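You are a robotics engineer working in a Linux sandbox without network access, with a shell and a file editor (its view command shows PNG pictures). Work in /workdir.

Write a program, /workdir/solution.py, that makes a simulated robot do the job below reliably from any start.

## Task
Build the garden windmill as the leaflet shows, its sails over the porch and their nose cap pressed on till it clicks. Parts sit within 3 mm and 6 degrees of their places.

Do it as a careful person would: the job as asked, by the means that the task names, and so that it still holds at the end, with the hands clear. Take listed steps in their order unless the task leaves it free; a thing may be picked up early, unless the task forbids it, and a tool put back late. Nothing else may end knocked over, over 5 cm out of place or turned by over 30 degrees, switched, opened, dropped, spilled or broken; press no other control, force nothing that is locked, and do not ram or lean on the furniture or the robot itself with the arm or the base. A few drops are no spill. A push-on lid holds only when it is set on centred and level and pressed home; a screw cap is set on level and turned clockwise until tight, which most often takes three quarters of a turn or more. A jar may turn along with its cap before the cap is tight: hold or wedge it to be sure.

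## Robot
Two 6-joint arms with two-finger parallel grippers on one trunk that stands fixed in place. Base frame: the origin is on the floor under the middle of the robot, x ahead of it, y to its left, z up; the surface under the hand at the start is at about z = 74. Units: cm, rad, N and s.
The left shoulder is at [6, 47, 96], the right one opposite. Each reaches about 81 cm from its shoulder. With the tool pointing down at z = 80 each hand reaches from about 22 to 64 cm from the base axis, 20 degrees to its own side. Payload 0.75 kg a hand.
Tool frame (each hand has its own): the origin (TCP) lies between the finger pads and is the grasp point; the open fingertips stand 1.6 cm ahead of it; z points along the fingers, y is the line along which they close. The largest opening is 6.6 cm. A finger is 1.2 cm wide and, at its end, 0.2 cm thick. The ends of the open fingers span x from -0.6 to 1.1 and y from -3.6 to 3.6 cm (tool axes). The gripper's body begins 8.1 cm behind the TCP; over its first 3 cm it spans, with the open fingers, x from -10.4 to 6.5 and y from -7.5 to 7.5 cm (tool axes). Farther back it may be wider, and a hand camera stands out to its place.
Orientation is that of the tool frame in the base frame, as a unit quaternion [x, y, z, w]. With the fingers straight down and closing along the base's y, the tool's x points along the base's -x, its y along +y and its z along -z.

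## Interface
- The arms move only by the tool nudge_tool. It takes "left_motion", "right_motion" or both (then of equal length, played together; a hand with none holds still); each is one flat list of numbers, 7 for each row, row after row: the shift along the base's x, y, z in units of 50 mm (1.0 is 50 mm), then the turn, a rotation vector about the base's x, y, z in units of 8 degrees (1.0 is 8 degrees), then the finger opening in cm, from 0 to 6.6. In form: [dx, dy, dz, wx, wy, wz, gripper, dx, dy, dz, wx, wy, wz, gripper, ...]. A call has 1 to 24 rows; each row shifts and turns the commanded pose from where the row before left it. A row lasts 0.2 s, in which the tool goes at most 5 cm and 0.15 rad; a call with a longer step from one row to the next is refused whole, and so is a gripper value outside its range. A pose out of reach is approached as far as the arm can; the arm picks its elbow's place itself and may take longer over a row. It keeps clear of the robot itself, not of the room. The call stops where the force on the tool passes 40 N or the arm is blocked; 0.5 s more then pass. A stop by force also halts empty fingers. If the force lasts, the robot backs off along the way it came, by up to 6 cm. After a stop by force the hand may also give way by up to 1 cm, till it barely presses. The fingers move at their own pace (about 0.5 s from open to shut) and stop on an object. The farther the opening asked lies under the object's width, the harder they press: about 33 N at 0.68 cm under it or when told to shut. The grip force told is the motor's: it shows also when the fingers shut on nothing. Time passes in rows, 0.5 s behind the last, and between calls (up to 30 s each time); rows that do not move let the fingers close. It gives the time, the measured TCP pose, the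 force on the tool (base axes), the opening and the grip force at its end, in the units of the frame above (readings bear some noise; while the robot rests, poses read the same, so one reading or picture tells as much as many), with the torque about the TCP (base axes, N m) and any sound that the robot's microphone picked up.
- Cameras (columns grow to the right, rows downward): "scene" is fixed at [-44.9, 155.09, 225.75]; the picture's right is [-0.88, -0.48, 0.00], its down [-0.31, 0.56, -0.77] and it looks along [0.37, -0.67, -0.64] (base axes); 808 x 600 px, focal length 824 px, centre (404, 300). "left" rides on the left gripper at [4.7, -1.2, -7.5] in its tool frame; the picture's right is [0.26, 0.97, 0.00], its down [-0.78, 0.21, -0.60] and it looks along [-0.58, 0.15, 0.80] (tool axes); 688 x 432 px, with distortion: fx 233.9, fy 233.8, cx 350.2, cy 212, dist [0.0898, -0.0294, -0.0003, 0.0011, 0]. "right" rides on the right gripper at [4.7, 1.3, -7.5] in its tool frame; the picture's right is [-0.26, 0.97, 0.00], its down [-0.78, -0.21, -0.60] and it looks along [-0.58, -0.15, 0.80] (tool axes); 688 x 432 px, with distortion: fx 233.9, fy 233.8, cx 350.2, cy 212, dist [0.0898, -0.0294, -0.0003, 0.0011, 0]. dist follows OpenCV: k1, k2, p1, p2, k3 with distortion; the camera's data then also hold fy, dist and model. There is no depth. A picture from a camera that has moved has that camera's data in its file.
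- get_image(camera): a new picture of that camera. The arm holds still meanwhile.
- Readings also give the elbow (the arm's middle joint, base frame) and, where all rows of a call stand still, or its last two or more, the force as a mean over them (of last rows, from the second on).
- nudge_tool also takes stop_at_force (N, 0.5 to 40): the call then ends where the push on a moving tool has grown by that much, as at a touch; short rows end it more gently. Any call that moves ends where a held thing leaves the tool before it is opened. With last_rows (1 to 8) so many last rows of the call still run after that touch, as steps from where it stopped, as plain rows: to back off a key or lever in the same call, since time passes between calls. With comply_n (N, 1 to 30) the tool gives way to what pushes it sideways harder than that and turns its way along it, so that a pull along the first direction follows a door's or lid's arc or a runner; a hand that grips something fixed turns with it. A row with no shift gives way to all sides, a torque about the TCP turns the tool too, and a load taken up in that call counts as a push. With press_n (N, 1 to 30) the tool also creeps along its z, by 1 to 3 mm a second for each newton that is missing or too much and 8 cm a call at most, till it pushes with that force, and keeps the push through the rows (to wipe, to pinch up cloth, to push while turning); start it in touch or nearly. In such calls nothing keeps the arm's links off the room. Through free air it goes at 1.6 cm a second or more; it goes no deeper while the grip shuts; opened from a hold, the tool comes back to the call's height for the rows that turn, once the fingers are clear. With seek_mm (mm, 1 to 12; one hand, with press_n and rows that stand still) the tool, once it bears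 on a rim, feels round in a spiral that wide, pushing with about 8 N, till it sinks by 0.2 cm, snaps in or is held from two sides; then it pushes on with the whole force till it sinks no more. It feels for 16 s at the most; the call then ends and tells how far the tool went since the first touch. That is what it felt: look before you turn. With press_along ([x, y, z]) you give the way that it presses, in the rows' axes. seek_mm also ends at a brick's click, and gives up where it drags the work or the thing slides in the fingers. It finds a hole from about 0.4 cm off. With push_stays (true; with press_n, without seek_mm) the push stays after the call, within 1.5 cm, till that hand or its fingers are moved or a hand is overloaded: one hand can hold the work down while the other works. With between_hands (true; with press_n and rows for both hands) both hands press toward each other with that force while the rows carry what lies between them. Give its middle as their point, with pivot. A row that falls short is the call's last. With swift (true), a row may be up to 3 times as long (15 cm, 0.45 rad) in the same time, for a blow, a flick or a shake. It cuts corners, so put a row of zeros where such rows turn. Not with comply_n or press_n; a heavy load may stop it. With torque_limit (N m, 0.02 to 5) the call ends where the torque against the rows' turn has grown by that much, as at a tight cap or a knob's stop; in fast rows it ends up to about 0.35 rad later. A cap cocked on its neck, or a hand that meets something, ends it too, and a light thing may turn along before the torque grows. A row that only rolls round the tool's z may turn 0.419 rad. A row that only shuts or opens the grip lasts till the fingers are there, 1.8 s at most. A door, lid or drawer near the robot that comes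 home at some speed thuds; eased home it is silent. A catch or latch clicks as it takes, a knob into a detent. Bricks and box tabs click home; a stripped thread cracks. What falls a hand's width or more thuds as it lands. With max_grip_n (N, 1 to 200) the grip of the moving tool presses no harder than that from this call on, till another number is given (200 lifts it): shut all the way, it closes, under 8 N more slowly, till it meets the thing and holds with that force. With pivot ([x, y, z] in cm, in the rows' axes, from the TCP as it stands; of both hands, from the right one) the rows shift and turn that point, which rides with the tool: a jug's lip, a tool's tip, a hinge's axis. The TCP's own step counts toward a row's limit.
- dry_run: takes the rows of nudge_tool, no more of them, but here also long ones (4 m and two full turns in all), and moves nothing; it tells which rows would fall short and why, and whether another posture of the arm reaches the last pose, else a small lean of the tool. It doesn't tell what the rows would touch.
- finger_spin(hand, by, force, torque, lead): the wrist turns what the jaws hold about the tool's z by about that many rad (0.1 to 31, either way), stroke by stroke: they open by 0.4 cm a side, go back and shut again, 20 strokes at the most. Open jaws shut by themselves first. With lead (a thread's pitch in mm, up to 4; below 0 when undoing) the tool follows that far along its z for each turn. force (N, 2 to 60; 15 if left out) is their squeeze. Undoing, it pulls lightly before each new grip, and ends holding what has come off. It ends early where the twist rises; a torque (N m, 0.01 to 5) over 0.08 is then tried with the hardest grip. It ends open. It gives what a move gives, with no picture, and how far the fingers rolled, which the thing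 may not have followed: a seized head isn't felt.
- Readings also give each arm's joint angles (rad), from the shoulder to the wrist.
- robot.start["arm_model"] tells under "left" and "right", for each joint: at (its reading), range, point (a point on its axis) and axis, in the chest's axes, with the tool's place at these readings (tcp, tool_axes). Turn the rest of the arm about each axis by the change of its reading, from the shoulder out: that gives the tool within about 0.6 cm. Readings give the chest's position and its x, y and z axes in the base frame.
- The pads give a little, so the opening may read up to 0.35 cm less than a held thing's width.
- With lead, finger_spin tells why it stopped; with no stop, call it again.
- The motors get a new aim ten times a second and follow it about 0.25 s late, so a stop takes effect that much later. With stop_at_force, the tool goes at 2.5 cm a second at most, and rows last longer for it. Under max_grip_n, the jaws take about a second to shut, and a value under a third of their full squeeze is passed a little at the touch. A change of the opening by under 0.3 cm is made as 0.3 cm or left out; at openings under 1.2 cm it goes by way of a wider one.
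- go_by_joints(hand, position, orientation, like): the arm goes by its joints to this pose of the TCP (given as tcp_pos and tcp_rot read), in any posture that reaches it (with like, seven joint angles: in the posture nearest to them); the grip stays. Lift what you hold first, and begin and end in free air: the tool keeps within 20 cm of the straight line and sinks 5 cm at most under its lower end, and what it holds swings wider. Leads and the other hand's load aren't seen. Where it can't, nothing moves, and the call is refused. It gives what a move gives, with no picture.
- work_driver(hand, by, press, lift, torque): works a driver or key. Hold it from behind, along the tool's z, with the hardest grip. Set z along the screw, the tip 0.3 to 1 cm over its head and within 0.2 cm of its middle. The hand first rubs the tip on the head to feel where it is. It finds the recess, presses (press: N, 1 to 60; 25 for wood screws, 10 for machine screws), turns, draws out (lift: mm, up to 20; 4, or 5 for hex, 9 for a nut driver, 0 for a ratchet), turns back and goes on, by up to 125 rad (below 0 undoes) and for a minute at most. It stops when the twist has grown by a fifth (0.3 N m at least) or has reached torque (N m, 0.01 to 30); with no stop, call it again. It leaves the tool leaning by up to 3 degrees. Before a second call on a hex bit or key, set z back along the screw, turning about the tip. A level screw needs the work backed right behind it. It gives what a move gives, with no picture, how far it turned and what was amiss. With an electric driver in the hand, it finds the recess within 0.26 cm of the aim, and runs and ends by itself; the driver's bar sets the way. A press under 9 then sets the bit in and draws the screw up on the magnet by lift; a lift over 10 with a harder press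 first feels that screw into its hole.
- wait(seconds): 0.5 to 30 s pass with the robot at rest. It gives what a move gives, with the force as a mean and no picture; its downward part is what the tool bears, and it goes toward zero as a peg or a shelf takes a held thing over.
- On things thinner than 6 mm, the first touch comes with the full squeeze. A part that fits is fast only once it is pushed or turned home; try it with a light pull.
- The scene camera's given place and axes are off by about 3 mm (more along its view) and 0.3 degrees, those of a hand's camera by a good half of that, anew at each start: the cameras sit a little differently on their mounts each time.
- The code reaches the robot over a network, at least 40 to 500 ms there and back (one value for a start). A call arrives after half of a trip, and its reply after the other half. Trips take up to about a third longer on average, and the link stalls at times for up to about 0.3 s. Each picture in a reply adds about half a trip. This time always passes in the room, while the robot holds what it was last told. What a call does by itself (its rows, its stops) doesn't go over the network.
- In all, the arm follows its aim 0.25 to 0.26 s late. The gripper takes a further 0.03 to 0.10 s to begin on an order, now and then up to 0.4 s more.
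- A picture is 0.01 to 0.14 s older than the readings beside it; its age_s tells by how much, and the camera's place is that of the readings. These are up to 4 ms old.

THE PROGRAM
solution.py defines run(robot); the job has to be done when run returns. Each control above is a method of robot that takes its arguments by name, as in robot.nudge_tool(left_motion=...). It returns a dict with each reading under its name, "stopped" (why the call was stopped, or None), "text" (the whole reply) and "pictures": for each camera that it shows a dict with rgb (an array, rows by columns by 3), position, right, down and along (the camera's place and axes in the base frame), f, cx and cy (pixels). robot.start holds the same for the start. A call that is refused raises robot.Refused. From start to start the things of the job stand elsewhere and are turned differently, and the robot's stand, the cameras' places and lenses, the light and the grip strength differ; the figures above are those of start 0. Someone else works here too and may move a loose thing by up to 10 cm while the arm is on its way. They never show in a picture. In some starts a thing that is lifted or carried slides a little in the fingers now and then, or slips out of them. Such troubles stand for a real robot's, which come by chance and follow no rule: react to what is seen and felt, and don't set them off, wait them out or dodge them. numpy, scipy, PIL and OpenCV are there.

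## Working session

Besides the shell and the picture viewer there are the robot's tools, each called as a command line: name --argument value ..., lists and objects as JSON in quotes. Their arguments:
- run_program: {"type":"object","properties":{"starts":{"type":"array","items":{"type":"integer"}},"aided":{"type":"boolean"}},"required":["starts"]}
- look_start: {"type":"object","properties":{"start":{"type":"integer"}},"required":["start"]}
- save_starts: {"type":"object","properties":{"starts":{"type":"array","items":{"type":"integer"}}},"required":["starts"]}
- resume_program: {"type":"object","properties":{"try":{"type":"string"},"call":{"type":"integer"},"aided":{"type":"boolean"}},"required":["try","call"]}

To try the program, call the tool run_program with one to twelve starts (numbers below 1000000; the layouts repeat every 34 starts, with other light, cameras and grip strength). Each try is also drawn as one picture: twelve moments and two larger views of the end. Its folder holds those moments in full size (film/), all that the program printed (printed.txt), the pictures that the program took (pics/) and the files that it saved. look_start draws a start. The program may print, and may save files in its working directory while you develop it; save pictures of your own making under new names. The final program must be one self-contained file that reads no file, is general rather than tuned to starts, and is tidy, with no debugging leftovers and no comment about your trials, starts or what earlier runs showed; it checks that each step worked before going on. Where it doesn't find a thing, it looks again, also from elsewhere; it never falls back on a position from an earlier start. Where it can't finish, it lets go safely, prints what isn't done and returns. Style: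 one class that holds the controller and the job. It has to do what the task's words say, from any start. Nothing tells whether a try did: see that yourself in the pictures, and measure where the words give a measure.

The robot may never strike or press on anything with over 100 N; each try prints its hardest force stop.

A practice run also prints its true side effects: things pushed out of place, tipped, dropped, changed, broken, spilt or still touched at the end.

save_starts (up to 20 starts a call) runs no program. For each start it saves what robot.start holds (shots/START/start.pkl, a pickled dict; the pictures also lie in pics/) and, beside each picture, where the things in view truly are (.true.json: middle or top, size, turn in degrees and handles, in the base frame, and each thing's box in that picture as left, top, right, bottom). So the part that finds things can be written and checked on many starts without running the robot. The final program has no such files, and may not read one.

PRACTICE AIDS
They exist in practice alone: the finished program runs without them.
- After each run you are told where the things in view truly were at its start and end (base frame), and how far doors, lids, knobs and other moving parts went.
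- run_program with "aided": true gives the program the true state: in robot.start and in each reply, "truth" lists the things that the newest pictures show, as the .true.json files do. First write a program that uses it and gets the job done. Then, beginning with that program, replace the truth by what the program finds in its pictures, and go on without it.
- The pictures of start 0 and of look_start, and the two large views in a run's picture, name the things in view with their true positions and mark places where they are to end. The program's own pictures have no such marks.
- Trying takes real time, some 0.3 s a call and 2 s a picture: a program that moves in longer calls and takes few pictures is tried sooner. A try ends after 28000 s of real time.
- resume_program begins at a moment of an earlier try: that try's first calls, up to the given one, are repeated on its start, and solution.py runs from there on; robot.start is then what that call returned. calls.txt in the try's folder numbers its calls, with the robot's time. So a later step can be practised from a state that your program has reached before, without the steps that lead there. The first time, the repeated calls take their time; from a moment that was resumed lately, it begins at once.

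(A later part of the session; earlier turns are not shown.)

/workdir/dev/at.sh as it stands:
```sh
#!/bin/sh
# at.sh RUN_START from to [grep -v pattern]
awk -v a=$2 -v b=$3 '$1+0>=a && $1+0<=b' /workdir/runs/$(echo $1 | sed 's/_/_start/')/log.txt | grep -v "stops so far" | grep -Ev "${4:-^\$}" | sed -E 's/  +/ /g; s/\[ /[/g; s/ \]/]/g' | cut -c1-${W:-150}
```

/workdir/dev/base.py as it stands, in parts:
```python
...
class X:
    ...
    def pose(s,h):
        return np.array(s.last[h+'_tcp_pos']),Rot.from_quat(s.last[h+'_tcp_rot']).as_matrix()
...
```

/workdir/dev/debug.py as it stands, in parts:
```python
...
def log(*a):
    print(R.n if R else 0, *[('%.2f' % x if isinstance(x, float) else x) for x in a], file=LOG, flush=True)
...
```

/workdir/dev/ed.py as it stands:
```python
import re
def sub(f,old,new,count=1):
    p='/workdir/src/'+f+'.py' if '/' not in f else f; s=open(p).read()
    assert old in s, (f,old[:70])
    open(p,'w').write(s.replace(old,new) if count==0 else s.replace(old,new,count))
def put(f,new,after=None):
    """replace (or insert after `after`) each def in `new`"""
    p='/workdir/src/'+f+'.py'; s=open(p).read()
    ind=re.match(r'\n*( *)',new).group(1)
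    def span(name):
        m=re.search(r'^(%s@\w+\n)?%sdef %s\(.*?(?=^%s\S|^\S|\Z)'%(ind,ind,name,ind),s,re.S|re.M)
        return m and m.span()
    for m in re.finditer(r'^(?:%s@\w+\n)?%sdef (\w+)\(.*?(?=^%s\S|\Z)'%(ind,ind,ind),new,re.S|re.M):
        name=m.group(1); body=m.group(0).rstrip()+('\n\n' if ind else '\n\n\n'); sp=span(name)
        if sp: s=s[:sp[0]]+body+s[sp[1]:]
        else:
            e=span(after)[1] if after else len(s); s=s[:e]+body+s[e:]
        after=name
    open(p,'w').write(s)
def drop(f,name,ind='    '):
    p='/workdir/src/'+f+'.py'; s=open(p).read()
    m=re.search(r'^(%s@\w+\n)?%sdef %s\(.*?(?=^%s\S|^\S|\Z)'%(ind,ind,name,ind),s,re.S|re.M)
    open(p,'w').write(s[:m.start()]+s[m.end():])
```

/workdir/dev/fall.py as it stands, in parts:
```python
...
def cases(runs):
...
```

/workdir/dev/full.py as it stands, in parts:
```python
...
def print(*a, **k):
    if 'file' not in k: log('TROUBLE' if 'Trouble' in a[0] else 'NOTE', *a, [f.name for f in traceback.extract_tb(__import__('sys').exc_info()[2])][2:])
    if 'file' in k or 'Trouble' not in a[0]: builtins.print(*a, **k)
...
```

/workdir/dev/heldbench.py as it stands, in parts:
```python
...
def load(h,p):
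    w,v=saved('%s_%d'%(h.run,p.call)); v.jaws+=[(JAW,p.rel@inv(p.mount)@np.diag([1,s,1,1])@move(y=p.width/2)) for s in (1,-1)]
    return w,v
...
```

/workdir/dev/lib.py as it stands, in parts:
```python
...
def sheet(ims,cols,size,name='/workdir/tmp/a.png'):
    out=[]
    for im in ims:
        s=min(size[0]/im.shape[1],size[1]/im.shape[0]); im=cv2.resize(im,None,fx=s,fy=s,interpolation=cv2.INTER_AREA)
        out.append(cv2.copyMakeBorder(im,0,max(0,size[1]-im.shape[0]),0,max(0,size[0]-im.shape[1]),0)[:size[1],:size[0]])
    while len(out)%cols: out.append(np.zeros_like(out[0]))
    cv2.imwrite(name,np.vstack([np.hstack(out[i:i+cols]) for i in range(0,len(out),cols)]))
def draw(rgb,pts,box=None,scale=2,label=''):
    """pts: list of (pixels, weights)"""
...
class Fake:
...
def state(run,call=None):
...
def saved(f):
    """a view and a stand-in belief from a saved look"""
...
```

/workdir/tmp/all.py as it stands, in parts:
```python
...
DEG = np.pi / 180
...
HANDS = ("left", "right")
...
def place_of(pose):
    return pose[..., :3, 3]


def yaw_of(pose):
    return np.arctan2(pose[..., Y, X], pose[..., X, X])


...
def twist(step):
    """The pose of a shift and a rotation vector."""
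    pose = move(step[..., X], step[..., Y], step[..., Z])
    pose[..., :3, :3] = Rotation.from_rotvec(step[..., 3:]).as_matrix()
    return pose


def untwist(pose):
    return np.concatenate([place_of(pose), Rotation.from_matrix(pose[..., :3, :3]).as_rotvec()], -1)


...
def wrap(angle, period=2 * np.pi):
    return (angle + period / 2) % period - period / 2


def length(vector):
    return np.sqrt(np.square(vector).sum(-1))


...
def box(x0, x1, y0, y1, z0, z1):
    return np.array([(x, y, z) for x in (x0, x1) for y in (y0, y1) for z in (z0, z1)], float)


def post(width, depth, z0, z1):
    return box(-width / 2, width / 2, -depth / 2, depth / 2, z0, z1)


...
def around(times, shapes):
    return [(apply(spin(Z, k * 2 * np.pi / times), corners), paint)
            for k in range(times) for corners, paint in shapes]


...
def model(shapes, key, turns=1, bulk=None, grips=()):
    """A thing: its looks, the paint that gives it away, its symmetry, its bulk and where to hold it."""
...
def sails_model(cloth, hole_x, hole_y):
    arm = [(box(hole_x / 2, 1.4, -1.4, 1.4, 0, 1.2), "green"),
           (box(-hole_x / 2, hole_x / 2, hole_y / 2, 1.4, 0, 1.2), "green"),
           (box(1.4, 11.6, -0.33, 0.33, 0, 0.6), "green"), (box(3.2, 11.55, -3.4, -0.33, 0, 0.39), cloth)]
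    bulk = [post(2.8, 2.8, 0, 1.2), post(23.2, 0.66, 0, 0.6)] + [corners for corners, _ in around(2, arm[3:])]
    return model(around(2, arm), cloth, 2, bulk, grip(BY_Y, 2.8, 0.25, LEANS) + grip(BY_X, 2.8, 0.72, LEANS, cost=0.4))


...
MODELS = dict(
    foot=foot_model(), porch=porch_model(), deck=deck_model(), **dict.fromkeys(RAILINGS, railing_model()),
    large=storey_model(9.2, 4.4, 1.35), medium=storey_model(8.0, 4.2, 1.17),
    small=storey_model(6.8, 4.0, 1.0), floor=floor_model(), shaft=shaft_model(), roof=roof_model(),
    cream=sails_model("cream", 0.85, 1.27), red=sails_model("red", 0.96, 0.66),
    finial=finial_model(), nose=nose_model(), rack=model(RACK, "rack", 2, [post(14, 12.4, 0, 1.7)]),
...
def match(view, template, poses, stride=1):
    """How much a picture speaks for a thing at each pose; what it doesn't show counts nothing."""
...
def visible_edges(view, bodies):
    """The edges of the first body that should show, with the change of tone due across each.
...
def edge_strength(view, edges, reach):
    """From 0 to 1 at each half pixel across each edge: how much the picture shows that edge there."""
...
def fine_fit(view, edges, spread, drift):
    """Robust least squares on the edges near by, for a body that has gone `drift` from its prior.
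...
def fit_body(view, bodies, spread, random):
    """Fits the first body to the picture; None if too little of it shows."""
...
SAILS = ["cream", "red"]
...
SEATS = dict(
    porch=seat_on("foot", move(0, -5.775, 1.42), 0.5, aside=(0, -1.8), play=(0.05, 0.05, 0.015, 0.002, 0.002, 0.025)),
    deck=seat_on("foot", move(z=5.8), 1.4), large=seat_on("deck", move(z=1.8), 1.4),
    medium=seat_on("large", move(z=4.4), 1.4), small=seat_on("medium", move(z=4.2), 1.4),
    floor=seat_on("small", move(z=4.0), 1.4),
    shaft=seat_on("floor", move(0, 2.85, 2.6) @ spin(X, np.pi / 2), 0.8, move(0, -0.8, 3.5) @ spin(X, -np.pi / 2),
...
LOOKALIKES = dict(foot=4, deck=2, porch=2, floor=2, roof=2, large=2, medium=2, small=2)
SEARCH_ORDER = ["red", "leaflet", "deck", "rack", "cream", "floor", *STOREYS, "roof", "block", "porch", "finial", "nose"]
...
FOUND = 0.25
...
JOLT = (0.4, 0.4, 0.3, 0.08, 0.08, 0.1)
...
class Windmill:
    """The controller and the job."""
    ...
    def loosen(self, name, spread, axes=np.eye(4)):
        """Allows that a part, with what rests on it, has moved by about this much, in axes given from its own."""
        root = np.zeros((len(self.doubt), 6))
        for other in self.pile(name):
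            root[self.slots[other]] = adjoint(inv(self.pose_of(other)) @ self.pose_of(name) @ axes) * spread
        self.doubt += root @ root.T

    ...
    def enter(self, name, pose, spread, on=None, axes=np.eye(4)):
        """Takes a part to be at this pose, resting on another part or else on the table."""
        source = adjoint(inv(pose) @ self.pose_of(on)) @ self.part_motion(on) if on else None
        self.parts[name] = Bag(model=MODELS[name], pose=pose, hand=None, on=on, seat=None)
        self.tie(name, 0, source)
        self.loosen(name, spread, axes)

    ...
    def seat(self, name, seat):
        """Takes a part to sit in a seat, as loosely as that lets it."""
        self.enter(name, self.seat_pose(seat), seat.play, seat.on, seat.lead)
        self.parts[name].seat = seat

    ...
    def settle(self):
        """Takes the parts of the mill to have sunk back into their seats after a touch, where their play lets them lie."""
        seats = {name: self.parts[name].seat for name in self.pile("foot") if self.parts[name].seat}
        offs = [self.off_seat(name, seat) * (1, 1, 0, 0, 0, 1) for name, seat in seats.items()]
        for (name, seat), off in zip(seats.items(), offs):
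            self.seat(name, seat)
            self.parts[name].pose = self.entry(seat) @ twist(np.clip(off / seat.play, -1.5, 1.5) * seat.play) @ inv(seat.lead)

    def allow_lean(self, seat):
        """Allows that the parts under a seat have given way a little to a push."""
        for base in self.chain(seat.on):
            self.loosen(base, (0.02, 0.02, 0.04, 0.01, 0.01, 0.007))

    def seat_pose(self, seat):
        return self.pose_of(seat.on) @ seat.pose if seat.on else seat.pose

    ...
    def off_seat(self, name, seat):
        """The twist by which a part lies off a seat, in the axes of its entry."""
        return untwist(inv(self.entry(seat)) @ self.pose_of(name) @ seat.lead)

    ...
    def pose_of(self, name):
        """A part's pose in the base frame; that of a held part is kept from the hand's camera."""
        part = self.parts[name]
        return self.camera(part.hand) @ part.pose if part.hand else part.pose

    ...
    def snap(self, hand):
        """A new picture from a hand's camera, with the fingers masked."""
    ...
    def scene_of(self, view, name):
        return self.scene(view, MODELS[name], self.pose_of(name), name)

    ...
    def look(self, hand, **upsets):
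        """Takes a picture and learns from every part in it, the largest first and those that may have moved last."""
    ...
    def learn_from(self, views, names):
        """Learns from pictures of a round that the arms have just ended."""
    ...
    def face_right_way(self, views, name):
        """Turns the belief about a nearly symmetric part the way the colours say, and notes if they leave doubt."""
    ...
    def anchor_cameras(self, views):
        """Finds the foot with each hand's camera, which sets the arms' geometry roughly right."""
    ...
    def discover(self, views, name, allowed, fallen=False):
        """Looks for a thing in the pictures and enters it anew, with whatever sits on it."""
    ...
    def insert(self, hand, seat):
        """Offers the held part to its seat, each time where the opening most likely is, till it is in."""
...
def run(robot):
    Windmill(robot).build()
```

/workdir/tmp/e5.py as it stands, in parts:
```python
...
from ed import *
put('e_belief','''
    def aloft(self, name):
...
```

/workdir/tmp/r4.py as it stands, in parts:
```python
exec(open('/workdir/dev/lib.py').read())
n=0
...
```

```bash
cd /workdir && for f in runs/0{40,41,45,46,50}_start*/log.txt; do grep -A1 -B1 "thud" $f | awk -v f=${f:5:12} '/thud/{t=$1} /left the tool/{l[$1]=1} /thud/{T[$1]=1} END{for(k in T) printf "%s:%s%s ", f,k,(k in l?"(drop)":"")}'; done; echo; grep -h "unseen" runs/0{45,46,49,50}_start*/log.txt | grep -oE "'[a-z]+" | sort | uniq -c; grep -h unseen runs/0{45,46,49,50}_start*/log.txt | wc -l; cat > tmp/t.py <<'E'
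import glob,re,numpy as np,collections
np.set_printoptions(precision=2,suppress=True,linewidth=200)
D=collections.defaultdict(list)
for d in sorted(glob.glob('/workdir/runs/04[5689]_start*')+glob.glob('/workdir/runs/05*')):
    for l in open(d+'/log.txt'):
        m=re.match(r'\d+ left (\w+).* True \[(.*)\]',l)
        if m:
            v=np.array(m[2].split(),float); 
            if last: D[m[1]].append((np.hypot(*v[:2]),v[2],np.linalg.norm(v[3:])))
        if ' plan ' in l: last='None' not in l
for k,v in D.items(): v=np.array(v); print(k,len(v),np.sort(v[:,0])[-3:],np.sort(v[:,1])[[0,1,-2,-1]],np.sort(v[:,2])[-3:])
E
python tmp/t.py
```

```text
040_start80/:1070 046_start121:827(drop) 046_start121:908 050_start147:1035 050_start147:1102 
      1 'finial
      1 'railing
      1 'red
     39 'shaft
39
porch 61 [0.15 0.16 0.22] [0.   0.   0.14 0.15] [0.02 0.03 0.03]
deck 57 [0.1  0.11 0.12] [-0.01  0.01  0.07  0.08] [0.   0.   0.01]
railing 482 [0.37 0.38 0.43] [-0.09 -0.06  0.04  0.05] [0.1  0.11 0.12]
large 55 [0.09 0.1  0.1 ] [-0.03 -0.02  0.05  0.08] [0.01 0.01 0.01]
medium 52 [0.08 0.09 0.11] [-0.04 -0.04  0.04  0.04] [0.01 0.01 0.02]
small 49 [0.13 0.13 0.13] [-0.03 -0.03  0.05  0.05] [0.02 0.02 0.02]
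floor 47 [0.14 0.15 0.16] [-0.06 -0.05  0.01  0.02] [0.01 0.01 0.02]
shaft 47 [0.07 0.07 0.08] [-0.03 -0.01  0.03  0.04] [0.01 0.02 0.05]
roof 44 [0.12 0.13 0.15] [-0.03 -0.02  0.12  0.13] [0.02 0.02 0.04]
cream 43 [0.08 0.08 0.08] [-0.06 -0.05  0.16  0.19] [0.04 0.04 0.06]
red 43 [0.12 0.14 0.73] [-0.07 -0.05  0.17  0.26] [0.04 0.05 0.06]
nose 40 [0.06 0.07 0.08] [-0.07 -0.05  0.07  0.09] [0.02 0.02 0.03]
finial 40 [0.07 0.07 0.12] [-0.08 -0.07  0.05  0.06] [0.03 0.03 0.03]
```

```bash
cd /workdir && cat > dev/rough.py <<'E'
exec(open('/workdir/dev/lib.py').read())
old=rough_fit
def mk(skips):
  def new(view, edges, spread, random):
    root = np.linalg.cholesky(spread + 1e-12 * np.eye(6))
    motion = edges.motion @ root
    scatter = np.percentile(length(motion), 80)
    reach = int(min(3.5 * scatter + 2, 36))
    some = slice(None, None, len(motion) // 130 + 1)
    strength = edge_strength(view, Bag(**{key: value[some] for key, value in vars(edges).items()}), reach)
    scale, rows = 1.3, np.arange(len(strength))
    broods = np.zeros((0, 6, 6)); k=0; tries=np.zeros((1,1,6)); score=np.zeros((1,1))
    while scale * scatter > 0.4:
        if k in skips: broods = np.vstack([broods, np.zeros((1, 6, 6))])
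        blurred = cv2.GaussianBlur(strength, (0, 1), max(0.6 * scale * scatter, 0.5))
        tries = np.hstack([broods, np.tile(broods, (60, 1)) + scale * random.normal(size=(360, 6))])
        columns = np.clip(np.rint(2 * (tries @ motion[some].T + reach)), 0, 4 * reach).astype(int)
        score = blurred[rows, columns].mean(-1) * np.exp(-0.006 * np.square(tries).sum(-1))
        broods, scale = np.take_along_axis(tries, np.argsort(-score)[:, :6, None], 1), 0.6 * scale; k+=1
    return root @ tries.reshape(-1, 6)[score.argmax()]
  return new
V=dict(old=old,a02=mk((0,2)),a012=mk((0,1,2)),all=mk(range(20)))
rng=np.random.default_rng(1)
w,v=saved('050_147_1008'); d=pickle.load(open('/workdir/runs/050_start147/v1003.pkl','rb'))
for n in ('cream','floor','roof','shaft','small'): w.parts[n].pose=d['parts'][n]
ws=state('050_147',952); ws.settle(); S=ws.doubt[ws.slots['cream'],ws.slots['cream']]; print(np.sqrt(np.diag(S)))
for k,f in V.items():
    rough_fit=f; print(k,[int(100*fit_body(v,w.scene_of(v,'cream'),S,rng).quality) for _ in range(30)])
files=sorted(glob.glob('/workdir/runs/050_start1[45][0-6]/v*.pkl')); rng.shuffle(files)
bad={(k,m):0 for k in V for m in (0.15,1)}; T={k:0 for k in V}; N=0
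for f in files[:150]:
    w,v=saved(f)
    for n,q in v.q.items():
        if q<0.42 or 'railing' in n and rng.random()<0.7: continue
        b=w.scene_of(v,n); f0=fit_body(v,b,np.eye(6)*1e-5,rng)
        if not f0 or len(f0.weights)<40: continue
        e=visible_edges(v,b); sp=np.array((0.25,0.25,0.1,0.03,0.03,0.05)); N+=1
        for m in (0.15,1):
            off=rng.normal(size=6)*sp*m; bb=[(b[0][0],b[0][1]@twist(off))]+b[1:]
            for k,g in V.items():
                rough_fit=g; t=time.process_time(); fit=fit_body(v,bb,np.diag(sp**2),rng); T[k]+=time.process_time()-t
                bad[k,m]+=bool(fit and fit.quality>FOUND and np.percentile(np.abs(e.motion@(fit.step+off)),90)>3 and fit.quality<f0.quality)
print(N,bad,T)
E
python dev/rough.py
```

```text
Traceback (most recent call last):
  File "/workdir/dev/rough.py", line 26, in <module>
    ws=state('050_147',952); ws.settle(); S=ws.doubt[ws.slots['cream'],ws.slots['cream']]; print(np.sqrt(np.diag(S)))
  File "<string>", line 43, in state
FileNotFoundError: [Errno 2] No such file or directory: '/workdir/runs/050_start147/state0952.pkl'
```

```bash
cd /workdir && sed -i "s/'050_147',952/'050_147',926/" dev/rough.py && python dev/rough.py
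```

```text
[0.22 0.07 0.14 0.03 0.05 0.03]
old [51, 50, 51, 52, 51, 51, 51, 51, 51, 50, 51, 51, 51, 51, 50, 49, 51, 51, 51, 50, 50, 50, 50, 52, 51, 50, 50, 49, 51, 50]
a02 [52, 51, 50, 50, 50, 51, 51, 50, 50, 50, 50, 50, 51, 50, 50, 51, 51, 50, 51, 51, 51, 50, 50, 51, 51, 51, 51, 50, 51, 50]
a012 [51, 51, 50, 51, 51, 51, 50, 51, 51, 51, 51, 51, 50, 51, 51, 51, 50, 50, 51, 51, 51, 51, 49, 50, 50, 51, 48, 51, 50, 51]
all [50, 50, 50, 50, 50, 51, 50, 50, 51, 51, 51, 50, 51, 51, 51, 51, 50, 51, 50, 50, 51, 51, 51, 50, 51, 51, 50, 51, 50, 50]
569 {('old', 0.15): 5, ('old', 1): 26, ('a02', 0.15): 5, ('a02', 1): 25, ('a012', 0.15): 7, ('a012', 1): 23, ('all', 0.15): 5, ('all', 1): 30} {'old': 17.568725399999938, 'a02': 18.14737755400006, 'a012': 18.98771508600001, 'all': 20.215102053999917}
```

```bash
cd /workdir && cat >> dev/lib.py <<'E'
def rawpic(run,call):
    d='/workdir/runs/'+run.replace('_','_start'); jp=sorted(glob.glob(d+'/v*.jpg')); js=[f for f in sorted(glob.glob(d+'/pics/*.json'),key=lambda f:int(f.split('/')[-1].split('_')[0])) if 'true' not in f and not f.split('/')[-1].startswith('000')]
    f=js[jp.index(d+'/v%04d.jpg'%call)]; p=json.load(open(f)); p['rgb']=cv2.imread(f[:-4]+'png')[...,::-1].copy(); return f.split('_')[-1][:-5],p
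def feed(w,run,call):
    hand,p=rawpic(run,call); w.robot=Bag(get_image=lambda camera:dict(pictures={hand:p})); return hand
def resume(run,call):
    """belief as after the look at this call (means only)"""
    d='/workdir/runs/'+run.replace('_','_start'); w=state(run,max(int(f[-8:-4]) for f in glob.glob(d+'/state*') if int(f[-8:-4])<=call))
    for f in sorted(glob.glob(d+'/v*.pkl')):
        if call-30<int(f[-8:-4])<=call:
            v=pickle.load(open(f,'rb'))
            for n,p in v['parts'].items(): w.parts[n].pose=p
            for k in ('base','offsets','mount','sway','joints','width'): setattr(w.arms[v['hand']],k,getattr(v['arm'],k))
    return w
E
cat > tmp/t.py <<'E'
exec(open('/workdir/dev/lib.py').read())
for seed in range(8):
    w=resume('050_147',1003); w.random=np.random.default_rng(seed); before={n:w.pose_of(n) for n in w.parts}
    if not seed: print(*['%s %s\n'%(n,w.off_seat(n,SEATS[n])) for n in ('deck','large','medium','small','floor','shaft','roof','cream','red')])
    w.settle(); seat=SEATS['red']; w.enter('red', w.seat_pose(seat), np.add(seat.play, (0.07, 0.07, 0.12, 0.02, 0.02, 0.02)), seat.on, seat.lead)
    if not seed: print('cream moved',untwist(inv(before['cream'])@w.pose_of('cream')))
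    w.arms['right'].width=6.6
    v=w.look(feed(w,'050_147',1008),red=(JOLT,seat.lead)); print(' '.join('%s:%d'%(n,100*f.quality) for n,f in v.fits.items() if f),v.fits['cream'].step)
E
python tmp/t.py
```

```text
deck [ 0.1  -0.04 -0.12 -0.    0.04 -0.02]
 large [ 0.04 -0.05 -0.07 -0.   -0.01  0.  ]
 medium [ 0.19 -0.09 -0.07 -0.   -0.01 -0.  ]
 small [ 0.05 -0.04  0.15 -0.    0.   -0.01]
 floor [-0.01  0.1  -0.06  0.01  0.01  0.01]
 shaft [ 0.04 -0.16 -0.    0.01 -0.    0.01]
 roof [-0.01  0.03  0.02  0.    0.    0.02]
 cream [ 0.05 -0.03  0.01 -0.01 -0.01  0.  ]
 red [ 0.02 -0.05  0.07  0.   -0.    0.  ]

cream moved [-0.82  0.19  0.02  0.    0.01  0.04]
cream:38 small:14 medium:3 roof:10 floor:7 shaft:18 red:59 [-0.26 -0.14 -0.22  0.04 -0.02 -0.05]
cream:39 small:15 medium:4 roof:13 floor:8 shaft:16 red:60 [-0.22 -0.15 -0.2   0.04 -0.02 -0.05]
cream:40 small:15 medium:2 roof:16 floor:10 shaft:15 red:60 [ 0.18 -0.19 -0.12  0.   -0.08 -0.06]
cream:38 small:15 medium:2 roof:13 floor:7 shaft:18 red:60 [-0.24 -0.14 -0.2   0.06 -0.03 -0.05]
cream:35 small:12 medium:2 roof:18 floor:8 shaft:5 red:61 [ 0.16 -0.16  0.01  0.11 -0.08 -0.05]
cream:38 small:15 medium:4 roof:12 floor:8 shaft:15 red:60 [-0.22 -0.15 -0.2   0.04 -0.02 -0.05]
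cream:36 small:13 medium:3 roof:17 floor:8 shaft:8 red:61 [ 0.18 -0.14 -0.06  0.11 -0.08 -0.05]
cream:36 small:13 medium:3 roof:16 floor:8 shaft:12 red:61 [ 0.19 -0.14 -0.07  0.11 -0.08 -0.05]
```

```bash
cd /workdir && cat > tmp/t.py <<'E'
import glob,pickle,numpy as np
from types import SimpleNamespace as Bag
np.set_printoptions(precision=3,suppress=True,linewidth=200)
for d in sorted(glob.glob('/workdir/runs/050_start*')+glob.glob('/workdir/runs/049_start142')):
    P=np.array([pickle.load(open(f,'rb'))['parts']['foot'] for f in sorted(glob.glob(d+'/v*.pkl'))])
    t=np.hypot(P[:,0,2],P[:,1,2]); print(d[-3:],len(P),'tilt',np.percentile(t,[25,50,75,90,100]),'z',np.percentile(P[:,2,3]-74,[0,25,50,75,100]))
E
python tmp/t.py
```

```text
142 418 tilt [0.001 0.002 0.003 0.005 0.012] z [-0.015  0.011  0.042  0.058  0.102]
144 441 tilt [0.001 0.002 0.003 0.004 0.016] z [-0.02   0.017  0.045  0.054  0.083]
145 375 tilt [0.001 0.002 0.002 0.004 0.013] z [-0.017  0.013  0.029  0.042  0.075]
146 412 tilt [0.001 0.003 0.004 0.007 0.014] z [-0.055  0.01   0.034  0.049  0.097]
147 623 tilt [0.001 0.003 0.012 0.023 0.052] z [-0.014  0.034  0.052  0.073  0.251]
148 399 tilt [0.001 0.002 0.002 0.003 0.008] z [-0.021  0.006  0.027  0.036  0.074]
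149 377 tilt [0.001 0.002 0.003 0.006 0.008] z [-0.021  0.018  0.033  0.041  0.15 ]
150 451 tilt [0.001 0.001 0.002 0.004 0.022] z [-0.024  0.029  0.046  0.051  0.137]
151 454 tilt [0.001 0.002 0.003 0.005 0.026] z [-0.019  0.018  0.028  0.036  0.064]
152 455 tilt [0.001 0.002 0.003 0.004 0.016] z [-0.063  0.015  0.035  0.045  0.063]
153 383 tilt [0.001 0.002 0.003 0.007 0.035] z [-0.016  0.012  0.029  0.038  0.081]
154 445 tilt [0.001 0.001 0.002 0.003 0.009] z [-0.026  0.01   0.035  0.042  0.078]
156 393 tilt [0.001 0.002 0.003 0.004 0.007] z [-0.03   0.026  0.044  0.05   0.074]
```

```bash
cd /workdir && cat > tmp/t.py <<'E'
exec(open('/workdir/dev/lib.py').read())
from scipy.optimize import minimize
def sm(cloth,hole_x,hole_y,p):
    z0,z1,r0,x0,x1,hw,yr=p
    arm = [(box(hole_x / 2, 1.4, -1.4, 1.4, 0, 1.2), "green"),
           (box(-hole_x / 2, hole_x / 2, hole_y / 2, 1.4, 0, 1.2), "green"),
           (box(1.4, 11.6, -0.33, 0.33, 0, 0.6), "green"), (box(3.2, 11.55, -3.4, -0.33, z0, z1), cloth)]
    arm+=[(box(x-hw,x+hw,-yr,-0.33,r0,z0),'white') for x in np.linspace(x0,x1,4)]
    return model(around(2, arm), cloth, 2)
p=(0.24,0.39,0,3.35,11.4,0.13,3.4)
MODELS['cream']=sm('cream',0.85,1.27,p); MODELS['red']=sm('red',0.96,0.66,p)
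ims=[]
for f,n,box_ in (('050_147_926','cream',(300,0,620,200)),('049_142_1204','red',None),('050_147_1018','red',(380,40,600,170)),('049_142_1204','cream',None)):
    w,v=saved(f); rng=np.random.default_rng(0)
    fit=fit_body(v,w.scene_of(v,n),np.diag(np.square((.1,.1,.1,.03,.01,.01))),rng); w.parts[n].pose=w.parts[n].pose@twist(fit.step); print(fit.quality,v.q[n],fit.step)
    e=visible_edges(v,w.scene_of(v,n))
    if box_ is None: box_=np.r_[np.maximum(e.pixels.min(0)-10,0),e.pixels.max(0)+10].astype(int)
    ims.append(draw(v.rgb,[(e.pixels,edge_strength(v,e,1).max(1))],box_,3))
sheet(ims,2,(760,500))
E
python tmp/t.py
```

```text
0.5844894708329945 0.3917355324950294 [ 0.   -0.03  0.03 -0.04  0.    0.  ]
0.554804332878028 0.5908804276195324 [ 0.02  0.02 -0.04  0.04  0.    0.  ]
0.5105529335796559 0.5519750321156599 [-0.04 -0.03  0.02  0.05  0.01  0.01]
0.4567020678714631 0.5191937830088532 [-0.    0.03  0.   -0.02  0.   -0.  ]
```

View /workdir/tmp/a.png

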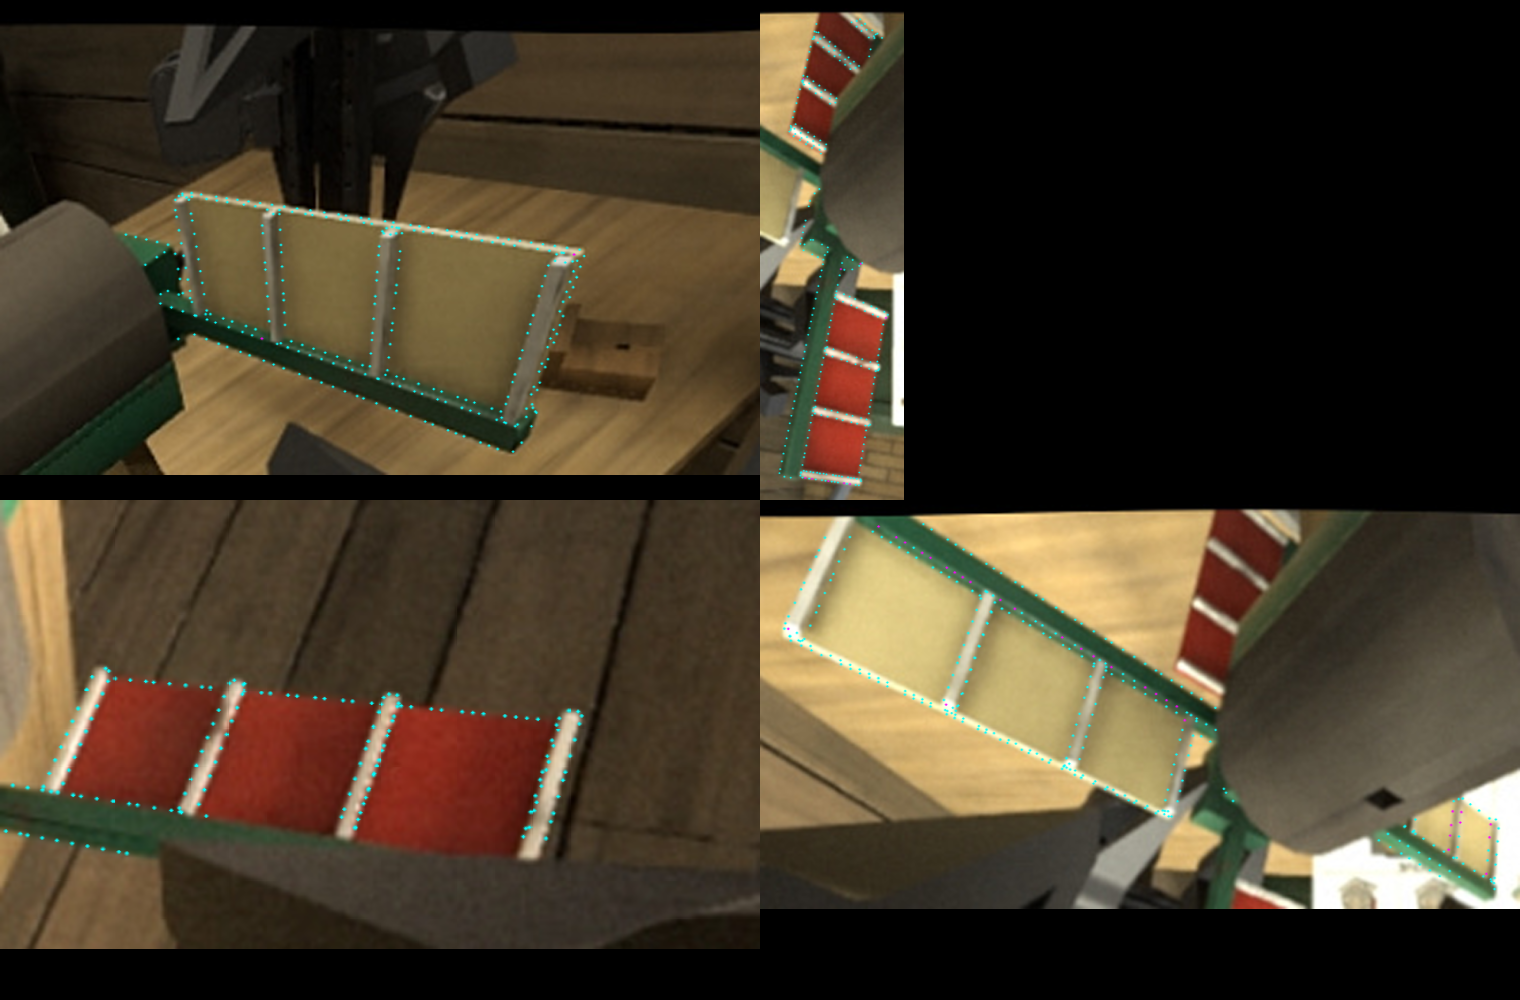

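```bash
cd /workdir && cat > tmp/t.py <<'E'
exec(open('/workdir/dev/lib.py').read())
def sm(cloth,hole_x,hole_y,p):
    z0,z1,r0,x0,x1,hw,yr,yc,xa,xb,sp,sz,sw,s0=p
    arm = [(box(hole_x / 2, 1.4, -1.4, 1.4, 0, 1.2), "green"),
           (box(-hole_x / 2, hole_x / 2, hole_y / 2, 1.4, 0, 1.2), "green"),
           (box(1.4, sp, -sw, sw, s0, sz), "green"), (box(xa, xb, -yc, -sw, z0, z1), cloth)]
    arm+=[(box(x-hw,x+hw,-yr,-sw,r0,z0),'white') for x in np.linspace(x0,x1,4)]
    return model(around(2, arm), cloth, 2,[post(1,1,0,1)])
rng=np.random.default_rng(0)
files=[]
for d in sorted(glob.glob('/workdir/runs/050_start*')):
    if d.endswith('147'): continue
    on=False
    for l in open(d+'/log.txt'):
        on|='plan cream to shaft' in l
        if on and ' look ' in l and ('cre:' in l or 'red:' in l): files.append(d+'/v%04d.pkl'%int(l.split()[0]))
rng.shuffle(files); cases=[]
for f in files[:70]:
    w,v=saved(f); v.rgb=None; v.wood=None
    for n in SAILS:
        b=w.scene_of(v,n)
        if v.q.get(n,0)>0.33 and length(place_of(b[0][1]))<24: cases.append((v,n,b))
print(len(cases),sum(place_of(inv(b[0][1]))[Z]<0 for v,n,b in cases))
S=np.diag(np.square((.1,.1,.1,.03,.01,.01)))
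def models(p): return dict(cream=sm('cream',0.85,1.27,p),red=sm('red',0.96,0.66,p))
def score(p,keep=False):
    M=models(p); t=0; q=[]
    for v,n,b in cases:
        bb=[(M[n],b[0][1])]+b[1:]
        e=visible_edges(v,bb)
        if len(e.pixels)<10: continue
        fit=fit_body(v,bb,S,rng) if keep else fine_fit(v,e,S*.1,np.zeros(6))
        if fit:
            if keep: b[0]=(M[n],b[0][1]@twist(fit.step))
            t+=fit.weights.sum(); q.append(fit.quality)
    return np.mean(q),t
print('old',np.mean([v.q[n] for v,n,b in cases]))
p=np.array((0.24,0.39,0,3.35,11.4,0.13,3.4,3.4,3.2,11.55,11.6,0.6,0.33,0)); names='z0,z1,r0,x0,x1,hw,yr,yc,xa,xb,sp,sz,sw,s0'.split(',')
for it in range(3):
    best=score(p,True); best=score(p); print(p,best,flush=True)
    for k in range(len(p)):
        d=np.eye(len(p))[k]*0.04; a,c=score(p-d)[0],score(p+d)[0]; b=score(p)[0]
        st=np.clip(0.5*(c-a)/max(2*b-a-c,1e-4),-1.2,1.2); p=p+st*d
print(dict(zip(names,p.round(3).tolist())),score(p,True))
E
timeout 560 python tmp/t.py
```

```text
104 40
old 0.5139136860992348
[ 0.24  0.39  0.    3.35 11.4   0.13  3.4   3.4   3.2  11.55 11.6   0.6   0.33  0.  ] (np.float64(0.5343950936042361), np.float64(13688.150385541869))
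[ 0.24  0.4   0.02  3.35 11.41  0.11  3.35  3.39  3.2  11.55 11.61  0.6   0.33 -0.  ] (np.float64(0.5483668161043401), np.float64(13993.795580430808))
[ 0.25  0.4   0.01  3.36 11.4   0.11  3.35  3.39  3.21 11.54 11.62  0.6   0.33 -0.  ] (np.float64(0.5513180956750231), np.float64(14106.067846313003))
{'z0': 0.248, 'z1': 0.403, 'r0': 0.004, 'x0': 3.357, 'x1': 11.398, 'hw': 0.103, 'yr': 3.345, 'yc': 3.387, 'xa': 3.207, 'xb': 11.534, 'sp': 11.616, 'sz': 0.595, 'sw': 0.333, 's0': -0.001} (np.float64(0.5516110653095933), np.float64(14083.97049531772))
```

```bash
cd /workdir && cat > tmp/e.py <<'E'
import sys; sys.path.insert(0,'/workdir/dev')
from ed import *
sub('b_models','''(box(3.2, 11.55, -3.4, -0.33, 0, 0.39), cloth)]
    bulk = [post(2.8, 2.8, 0, 1.2), post(23.2, 0.66, 0, 0.6)] + [corners for corners, _ in around(2, arm[3:])]
''','''(box(3.2, 11.54, -3.39, -0.33, 0.25, 0.4), cloth)]
    arm += [(box(x - 0.105, x + 0.105, -3.35, -0.33, 0, 0.25), "white") for x in np.linspace(3.36, 11.4, 4)]
    blade = box(3.2, 11.55, -3.4, -0.33, 0, 0.39)
    bulk = [post(2.8, 2.8, 0, 1.2), post(23.2, 0.66, 0, 0.6), blade, blade * (-1, -1, 1)]
''')
sub('e_belief','''            self.loosen(base, (0.02, 0.02, 0.04, 0.01, 0.01, 0.007))
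''','''            tilt = 0.01 if self.parts[base].seat else 0
            self.loosen(base, (0.02, 0.02, 0.04, tilt, tilt, 0.007))
''')
E
python tmp/e.py; cat $(ls runs/050_start*/log.txt | grep -v 147) | awk '$2=="upset"||$2=="jump"{print $2,$3}' | sort | uniq -c; cat dev/det.py | head -40
```

```text
      1 upset block
      3 upset cream
      5 upset deck
      2 upset finial
      4 upset floor
      2 upset large
      3 upset medium
     17 upset nose
      1 upset porch
     47 upset railing
     20 upset red
     10 upset roof
      6 upset shaft
      5 upset small
from lib import *
from multiprocessing import Pool
args=[a for a in sys.argv[1:] if a.isdigit()]; show=[a for a in sys.argv[1:] if not a.isdigit()]
def one(s):
    t=time.time(); r=Fake(s); w=Windmill(r); views=[w.snap(h) for i in range(6) for h in HANDS]; M={}; C={}; cur=['foot']
    def trace(*a):
        if a[0]=='cand':
            C.setdefault(cur[0],[]).append(np.hstack(a[2:]))
            if cur[0] in show: print('  ',s,cur[0],np.hstack(a[2:]))
    w.trace=trace
    w.anchor_cameras(views); bad=[]
    for n in SEARCH_ORDER:
        cur[0]=n; f=w.discover(views,n,w.on_table)
        if not f: bad.append('no '+n)
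        else:
            M[n]=(f.merit,f.score,f.quality,s)
            o=[(c[4]+.5*c[3],c[3],c[4],s) for c in C[n] if length(c[:2]-place_of(f.pose)[:2])>4]
            if o: M['false '+n]=max(o)
    w.learn_from(views,[n for n in w.parts if n!='leaflet'])
    for n,k in LOOKALIKES.items():
        if n in w.parts: w.face_right_way(views,n); M['flip '+n]=(1-w.reversible[n],0,0,s)
    for n,p in r.truth.items():
        if n in w.parts:
            d=place_of(w.pose_of(n))-place_of(p); a=wrap(yaw_of(w.pose_of(n))-yaw_of(p),2*np.pi/MODELS[n].turns)/DEG
            if length(d)>1.9 or (abs(a)>4 and MODELS[n].turns<9): bad.append(f'{n} {d.round(1)} {a:.0f} rev={w.reversible.get(n)}')
    T=np.array([x['centre'] for c in ('scene','left','right') for x in (lambda t:t if isinstance(t,list) else t['things'])(json.load(open(f'/workdir/shots/{s}/pics/000_{c}.true.json'))) if 'rail' in x['name']])
    B=np.array([place_of(w.pose_of(n)) for n in RAILINGS])+place_of(r.truth['foot']-w.pose_of('foot'))
    e=length(T[:,None,:2]-B[:,:2]).min(1).max()
    if e>.6: bad.append('rack off %.1f'%e)
    if 'finial' in w.parts and w.pose_of('finial')[Z,Z]<.5: bad.append('lying')
    if bad: print(s,round(time.time()-t,1),bad,flush=True)
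    return s,({n:(w.pose_of(n),w.parts[n].on) for n in w.parts},w.table),M,[overlay(w,views[k],1,label=str(s))[:340] for k in (2,3,9)] if args else []
res=Pool(2).map(one,list(map(int,args)) or range(34),1)
if not args:
    pickle.dump({r[0]:r[1] for r in res},open('/workdir/tmp/layouts.pkl','wb'))
    for n in SEARCH_ORDER:
        m=np.array(sorted(r[2][n] for r in res if n in r[2])); f=np.array(sorted(r[2].get('false '+n,(0,0,0,0)) for r in res))
        print('%-8s'%n,np.median(m,0)[:3],'worst',*m[:2],'false',*f[-2:])
    for n in LOOKALIKES: print(n,[(round(x[0]),x[3]) for x in sorted(r[2]['flip '+n] for r in res if 'flip '+n in r[2])[:3]],end=' ')
else: sheet(sum([r[3] for r in res],[]),3,(660,330))
```

```bash
cd /workdir && grep -E "upset (nose|roof|shaft)" $(ls runs/050_start*/log.txt | grep -v 147) | sed -E 's#runs/050_start##; s#/log.txt##; s/  +/ /g' | cut -c1-90 | sort -k3,3 -s; cat > dev/det.py <<'E'
from lib import *
from multiprocessing import Pool
args=[a for a in sys.argv[1:] if a.isdigit()]
def one(s):
    t=time.time(); r=Fake(s); w=Windmill(r); views=[w.snap(h) for i in range(6) for h in HANDS]; M={}
    w.anchor_cameras(views); bad=[]
    for n in SEARCH_ORDER:
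        f=w.discover(views,n,w.on_table)
        if not f: bad.append('no '+n)
        else: M[n]=(f.merit,s)
    w.learn_from(views,[n for n in w.parts if n!='leaflet'])
    for n,k in LOOKALIKES.items():
        if n in w.parts: w.face_right_way(views,n)
    for n,p in r.truth.items():
        if n in w.parts:
            d=place_of(w.pose_of(n))-place_of(p); a=wrap(yaw_of(w.pose_of(n))-yaw_of(p),2*np.pi/MODELS[n].turns)/DEG
            if length(d)>1.9 or (abs(a)>4 and MODELS[n].turns<9): bad.append(f'{n} {d.round(1)} {a:.0f} rev={w.reversible.get(n)}')
    if 'finial' in w.parts and w.pose_of('finial')[Z,Z]<.5: bad.append('lying')
    if bad: print(s,round(time.time()-t,1),bad,flush=True)
    return s,M
res=Pool(2).map(one,list(map(int,args)) or range(34),1)
for n in SEARCH_ORDER:
    m=np.array(sorted(r[1][n] for r in res if n in r[1])); print('%-8s'%n,np.median(m,0)[:1],'worst',*m[:3])
E
cd dev; timeout 570 python det.py
```

```text
145:944 upset nose 1 [ 0.16 -0.12 0.12 -0.02 -0.02 -0. ] 5.41
146:970 upset nose 1 [-0.05 0.01 0.11 -0.02 0.01 -0. ] 4.92
146:978 upset nose 0.30 [ 0.04 -0.04 0.02 0. 0.01 -0. ] 5.19
148:995 upset nose 0.30 [ 0.09 -0.11 -0.01 -0.01 -0.01 0. ] 7.11
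148:1003 upset nose 1 [ 0.21 -0.22 0.14 -0. 0.01 -0. ] 8.68
148:1007 upset nose 1 [ 0.17 -0.2 0.15 -0.02 0.01 0. ] 9.27
148:1017 upset nose 1 [-0.03 0.02 -0.05 0.11 0.12 -0. ] 3.53
149:68 upset nose 1 [ 0.06 -0.06 -0.02 -0.06 -0.02 0.01] 13.11
149:958 upset nose 1 [-0.01 -0.02 -0.08 0.13 0. -0. ] 2.23
149:959 upset nose 0.30 [-0. 0.03 0.12 -0.12 0. 0. ] 12.85
150:1078 upset nose 1 [-0.01 0.01 -0.12 0.06 -0.01 -0. ] 5.04
150:1082 upset nose 1 [ 0.02 0.02 0.02 0.01 0.01 -0.01] 6.35
153:927 upset nose 0.30 [-0.07 -0.11 0.04 -0.01 0.01 0. ] 9.62
153:936 upset nose 0.30 [-0.04 -0.08 -0.02 -0. -0. 0. ] 10.68
153:951 upset nose 0.30 [-0.05 -0.07 0.01 0. -0. -0. ] 4.68
154:1063 upset nose 0.30 [-0. -0.11 -0.01 -0.02 -0. 0. ] 5.73
154:1067 upset nose 0.30 [-0.02 0.06 0.01 0. -0. 0. ] 6.06
146:735 upset roof 0.30 [-0.01 -0.11 -0.36 -0.01 -0. -0.01] 31.88
146:748 upset roof 0.30 [ 0. 0. 0.03 -0.02 0. 0. ] 38.32
149:784 upset roof 0.30 [ 0. 0.07 0.01 0.02 -0. -0. ] 31.98
150:888 upset roof 1 [-0.07 -0.04 -0.16 -0. 0.01 0.01] 14.05
150:889 upset roof 0.30 [ 0.04 0.02 0.15 0.01 -0. -0.01] 24.45
150:893 upset roof 0.30 [-0.01 0. 0.04 -0. 0. 0. ] 15.09
151:901 upset roof 1 [-0.07 0.03 -0.19 -0. 0.01 0. ] 27.68
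151:902 upset roof 0.30 [ 0.04 -0.01 0.2 0. -0.01 -0. ] 36.27
153:761 upset roof 0.30 [ 0. 0.2 0.01 0.06 -0. 0. ] 32.43
156:783 upset roof 0.30 [-0. 0.09 -0.05 -0.06 0. 0. ] 34.97
144:903 upset shaft 1 [-0.11 0.17 -0.01 0.02 0.01 -0.04] 16.88
150:835 upset shaft 0.30 [ 0.06 -0.08 -0.01 -0.01 -0.01 0. ] 16.12
151:788 upset shaft 0.30 [-0.02 -0.08 0.16 0.04 -0. 0. ] 20.05
153:727 upset shaft 1 [-0. -0.6 0.09 -0.07 0. 0.02] 6.13
153:737 upset shaft 1 [ 0.04 -0.16 -0.09 -0.02 -0.01 0. ] 10.97
154:801 upset shaft 1 [ 0.11 0.25 -0.06 0.03 -0.01 0. ] 6.32
14 9.7 ['no block']
18 8.8 ['porch [ 0.2 -0.3  0. ] -180 rev=True']
22 9.2 ['porch [ 0.7 -0.5 -0. ] -55 rev=True']
28 9.2 ['lying']
red      [0.75] worst [ 0.64 33.  ] [ 0.67 25.  ] [ 0.69 27.  ]
leaflet  [0.99] worst [ 0.58 12.  ] [ 0.67 30.  ] [ 0.68 21.  ]
deck     [0.56] worst [0.46 7.  ] [ 0.47 28.  ] [ 0.48 19.  ]
rack     [0.73] worst [ 0.6 24. ] [0.61 0.  ] [0.64 7.  ]
cream    [0.83] worst [ 0.75 25.  ] [ 0.75 28.  ] [ 0.77 33.  ]
floor    [0.65] worst [ 0.54 25.  ] [0.57 6.  ] [ 0.57 24.  ]
large    [0.73] worst [ 0.6 12. ] [ 0.63 25.  ] [ 0.64 20.  ]
medium   [0.74] worst [0.62 7.  ] [0.65 0.  ] [0.66 9.  ]
small    [0.73] worst [ 0.61 24.  ] [0.63 0.  ] [ 0.63 17.  ]
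roof     [0.8] worst [ 0.71 26.  ] [ 0.72 27.  ] [0.73 6.  ]
block    [0.56] worst [0.47 6.  ] [ 0.47 23.  ] [ 0.49 25.  ]
porch    [0.62] worst [ 0.3 22. ] [0.33 0.  ] [0.43 6.  ]
finial   [0.58] worst [0.37 6.  ] [0.43 3.  ] [ 0.45 15.  ]
nose     [0.63] worst [0.36 0.  ] [ 0.47 29.  ] [0.48 5.  ]
```

```bash
cd /workdir && W=150 dev/at.sh 050_148 992 1022 "cand" | sed -E 's/ (rai|dec|foo|lar|med|sma|rac|blo|por)[0-9]?:[0-9]+//g'; cat dev/zoom.py
```

```text
995 upset nose 0.30 [0.09 -0.11 -0.01 -0.01 -0.01 0.] 7.11
995 look left red:45 cre:41 roo:65 flo:51 sha:39 nos:64
996 look right red:59 cre:49 roo:40 flo:49 nos:70
996 hover [0. 0. 1.15] [0.12 -0.01 1.03 0. -0. 0.] [0.01 -0.03 0.02]
999 look left red:45 cre:40 roo:66 flo:52 sha:46 nos:61
1000 look right red:58 cre:51 roo:39 flo:52 nos:66
1000 hover [0. 0. 1.15] [0.1 0.01 1.16 0. 0. -0.] [-0.03 -0.04 0.03]
1003 upset nose 1 [0.21 -0.22 0.14 -0. 0.01 -0.] 8.68
1003 look left red:45 cre:40 roo:66 flo:51 sha:42 nos:69
1004 look right red:59 cre:47 roo:40 flo:51 sha:4 nos:69
1004 hover [0. 0. 1.15] [0.16 0.06 1.13 0.01 -0.01 -0.] [-0.04 -0.06 0.01]
1007 upset nose 1 [0.17 -0.2 0.15 -0.02 0.01 0.] 9.27
1007 look left red:46 cre:41 roo:66 flo:53 sha:48 nos:70
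1008 look right red:60 cre:50 roo:38 flo:52 sha:25 nos:67
1008 hover [0. 0. 1.15] [0.11 -0.03 1.14 -0. 0. -0.] [-0.03 -0.07 0.02]
1009 lower [-0.04 -0.03 0.86 0. -0. -0.] [0. 0. 0.]
1011 look left red:44 cre:12 roo:63 flo:46 nos:56
1012 look right red:55 cre:45 roo:40 flo:44 nos:65
1012 lower [-0.02 0.04 0.59 0. 0.02 0.] [-0.03 0.02 0.]
1014 look left red:44 cre:12 roo:56 flo:43 nos:61
1015 look right red:54 cre:42 roo:36 flo:47 nos:68
1015 lower [-0.01 -0.02 0.37 0.02 0.01 -0.] [-0.06 0.04 -0.03]
1017 upset nose 1 [-0.03 0.02 -0.05 0.11 0.12 -0.] 3.53
1017 look left red:43 cre:15 roo:62 flo:46 nos:69
1018 look right red:51 cre:41 roo:41 flo:29 nos:70
1018 lower [0.02 -0.04 0.09 -0. 0.03 -0.01] [-0.16 -0.01 -0.03]
1020 look left red:54 roo:53 flo:48 cre:58
import cv2,numpy as np,pickle,sys
# zoom.py cols scale half RUN_START:name call[r]... : crops round a part
cols,sc,half=int(sys.argv[1]),float(sys.argv[2]),int(sys.argv[3]); ims=[]
for a in sys.argv[4:]:
    if ':' in a: run,name=a.split(':'); name=name.replace('-',' '); continue
    f='/workdir/runs/%s/v%04d'%(run.replace('_','_start'),int(a.rstrip('r'))); d=pickle.load(open(f+'.pkl','rb'))
    uv,q=[(uv,q) for n,uv,q in d['pts'] if n==name][0]; c=((uv.min(0)+uv.max(0))/2).astype(int)-half
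    im=cv2.copyMakeBorder(cv2.imread(f+'.jpg'),200,200,200,200,0)[c[1]+200:c[1]+200+2*half,c[0]+200:c[0]+200+2*half]
    im=cv2.resize(im,None,fx=sc,fy=sc,interpolation=cv2.INTER_CUBIC)
    if a[-1]!='r':
        for p in (uv-c+.5)*sc-.5: cv2.circle(im,tuple(int(round(v*16)) for v in p),18,(255,0,255),-1,cv2.LINE_AA,4)
    cv2.putText(im,'%s:%s q%d'%(run[4:],a,100*q),(3,16),0,.6,(0,255,0),2); ims.append(im)
while len(ims)%cols: ims.append(ims[0]*0)
cv2.imwrite('/workdir/tmp/a.png',np.vstack([np.hstack(ims[i:i+cols]) for i in range(0,len(ims),cols)]))
```

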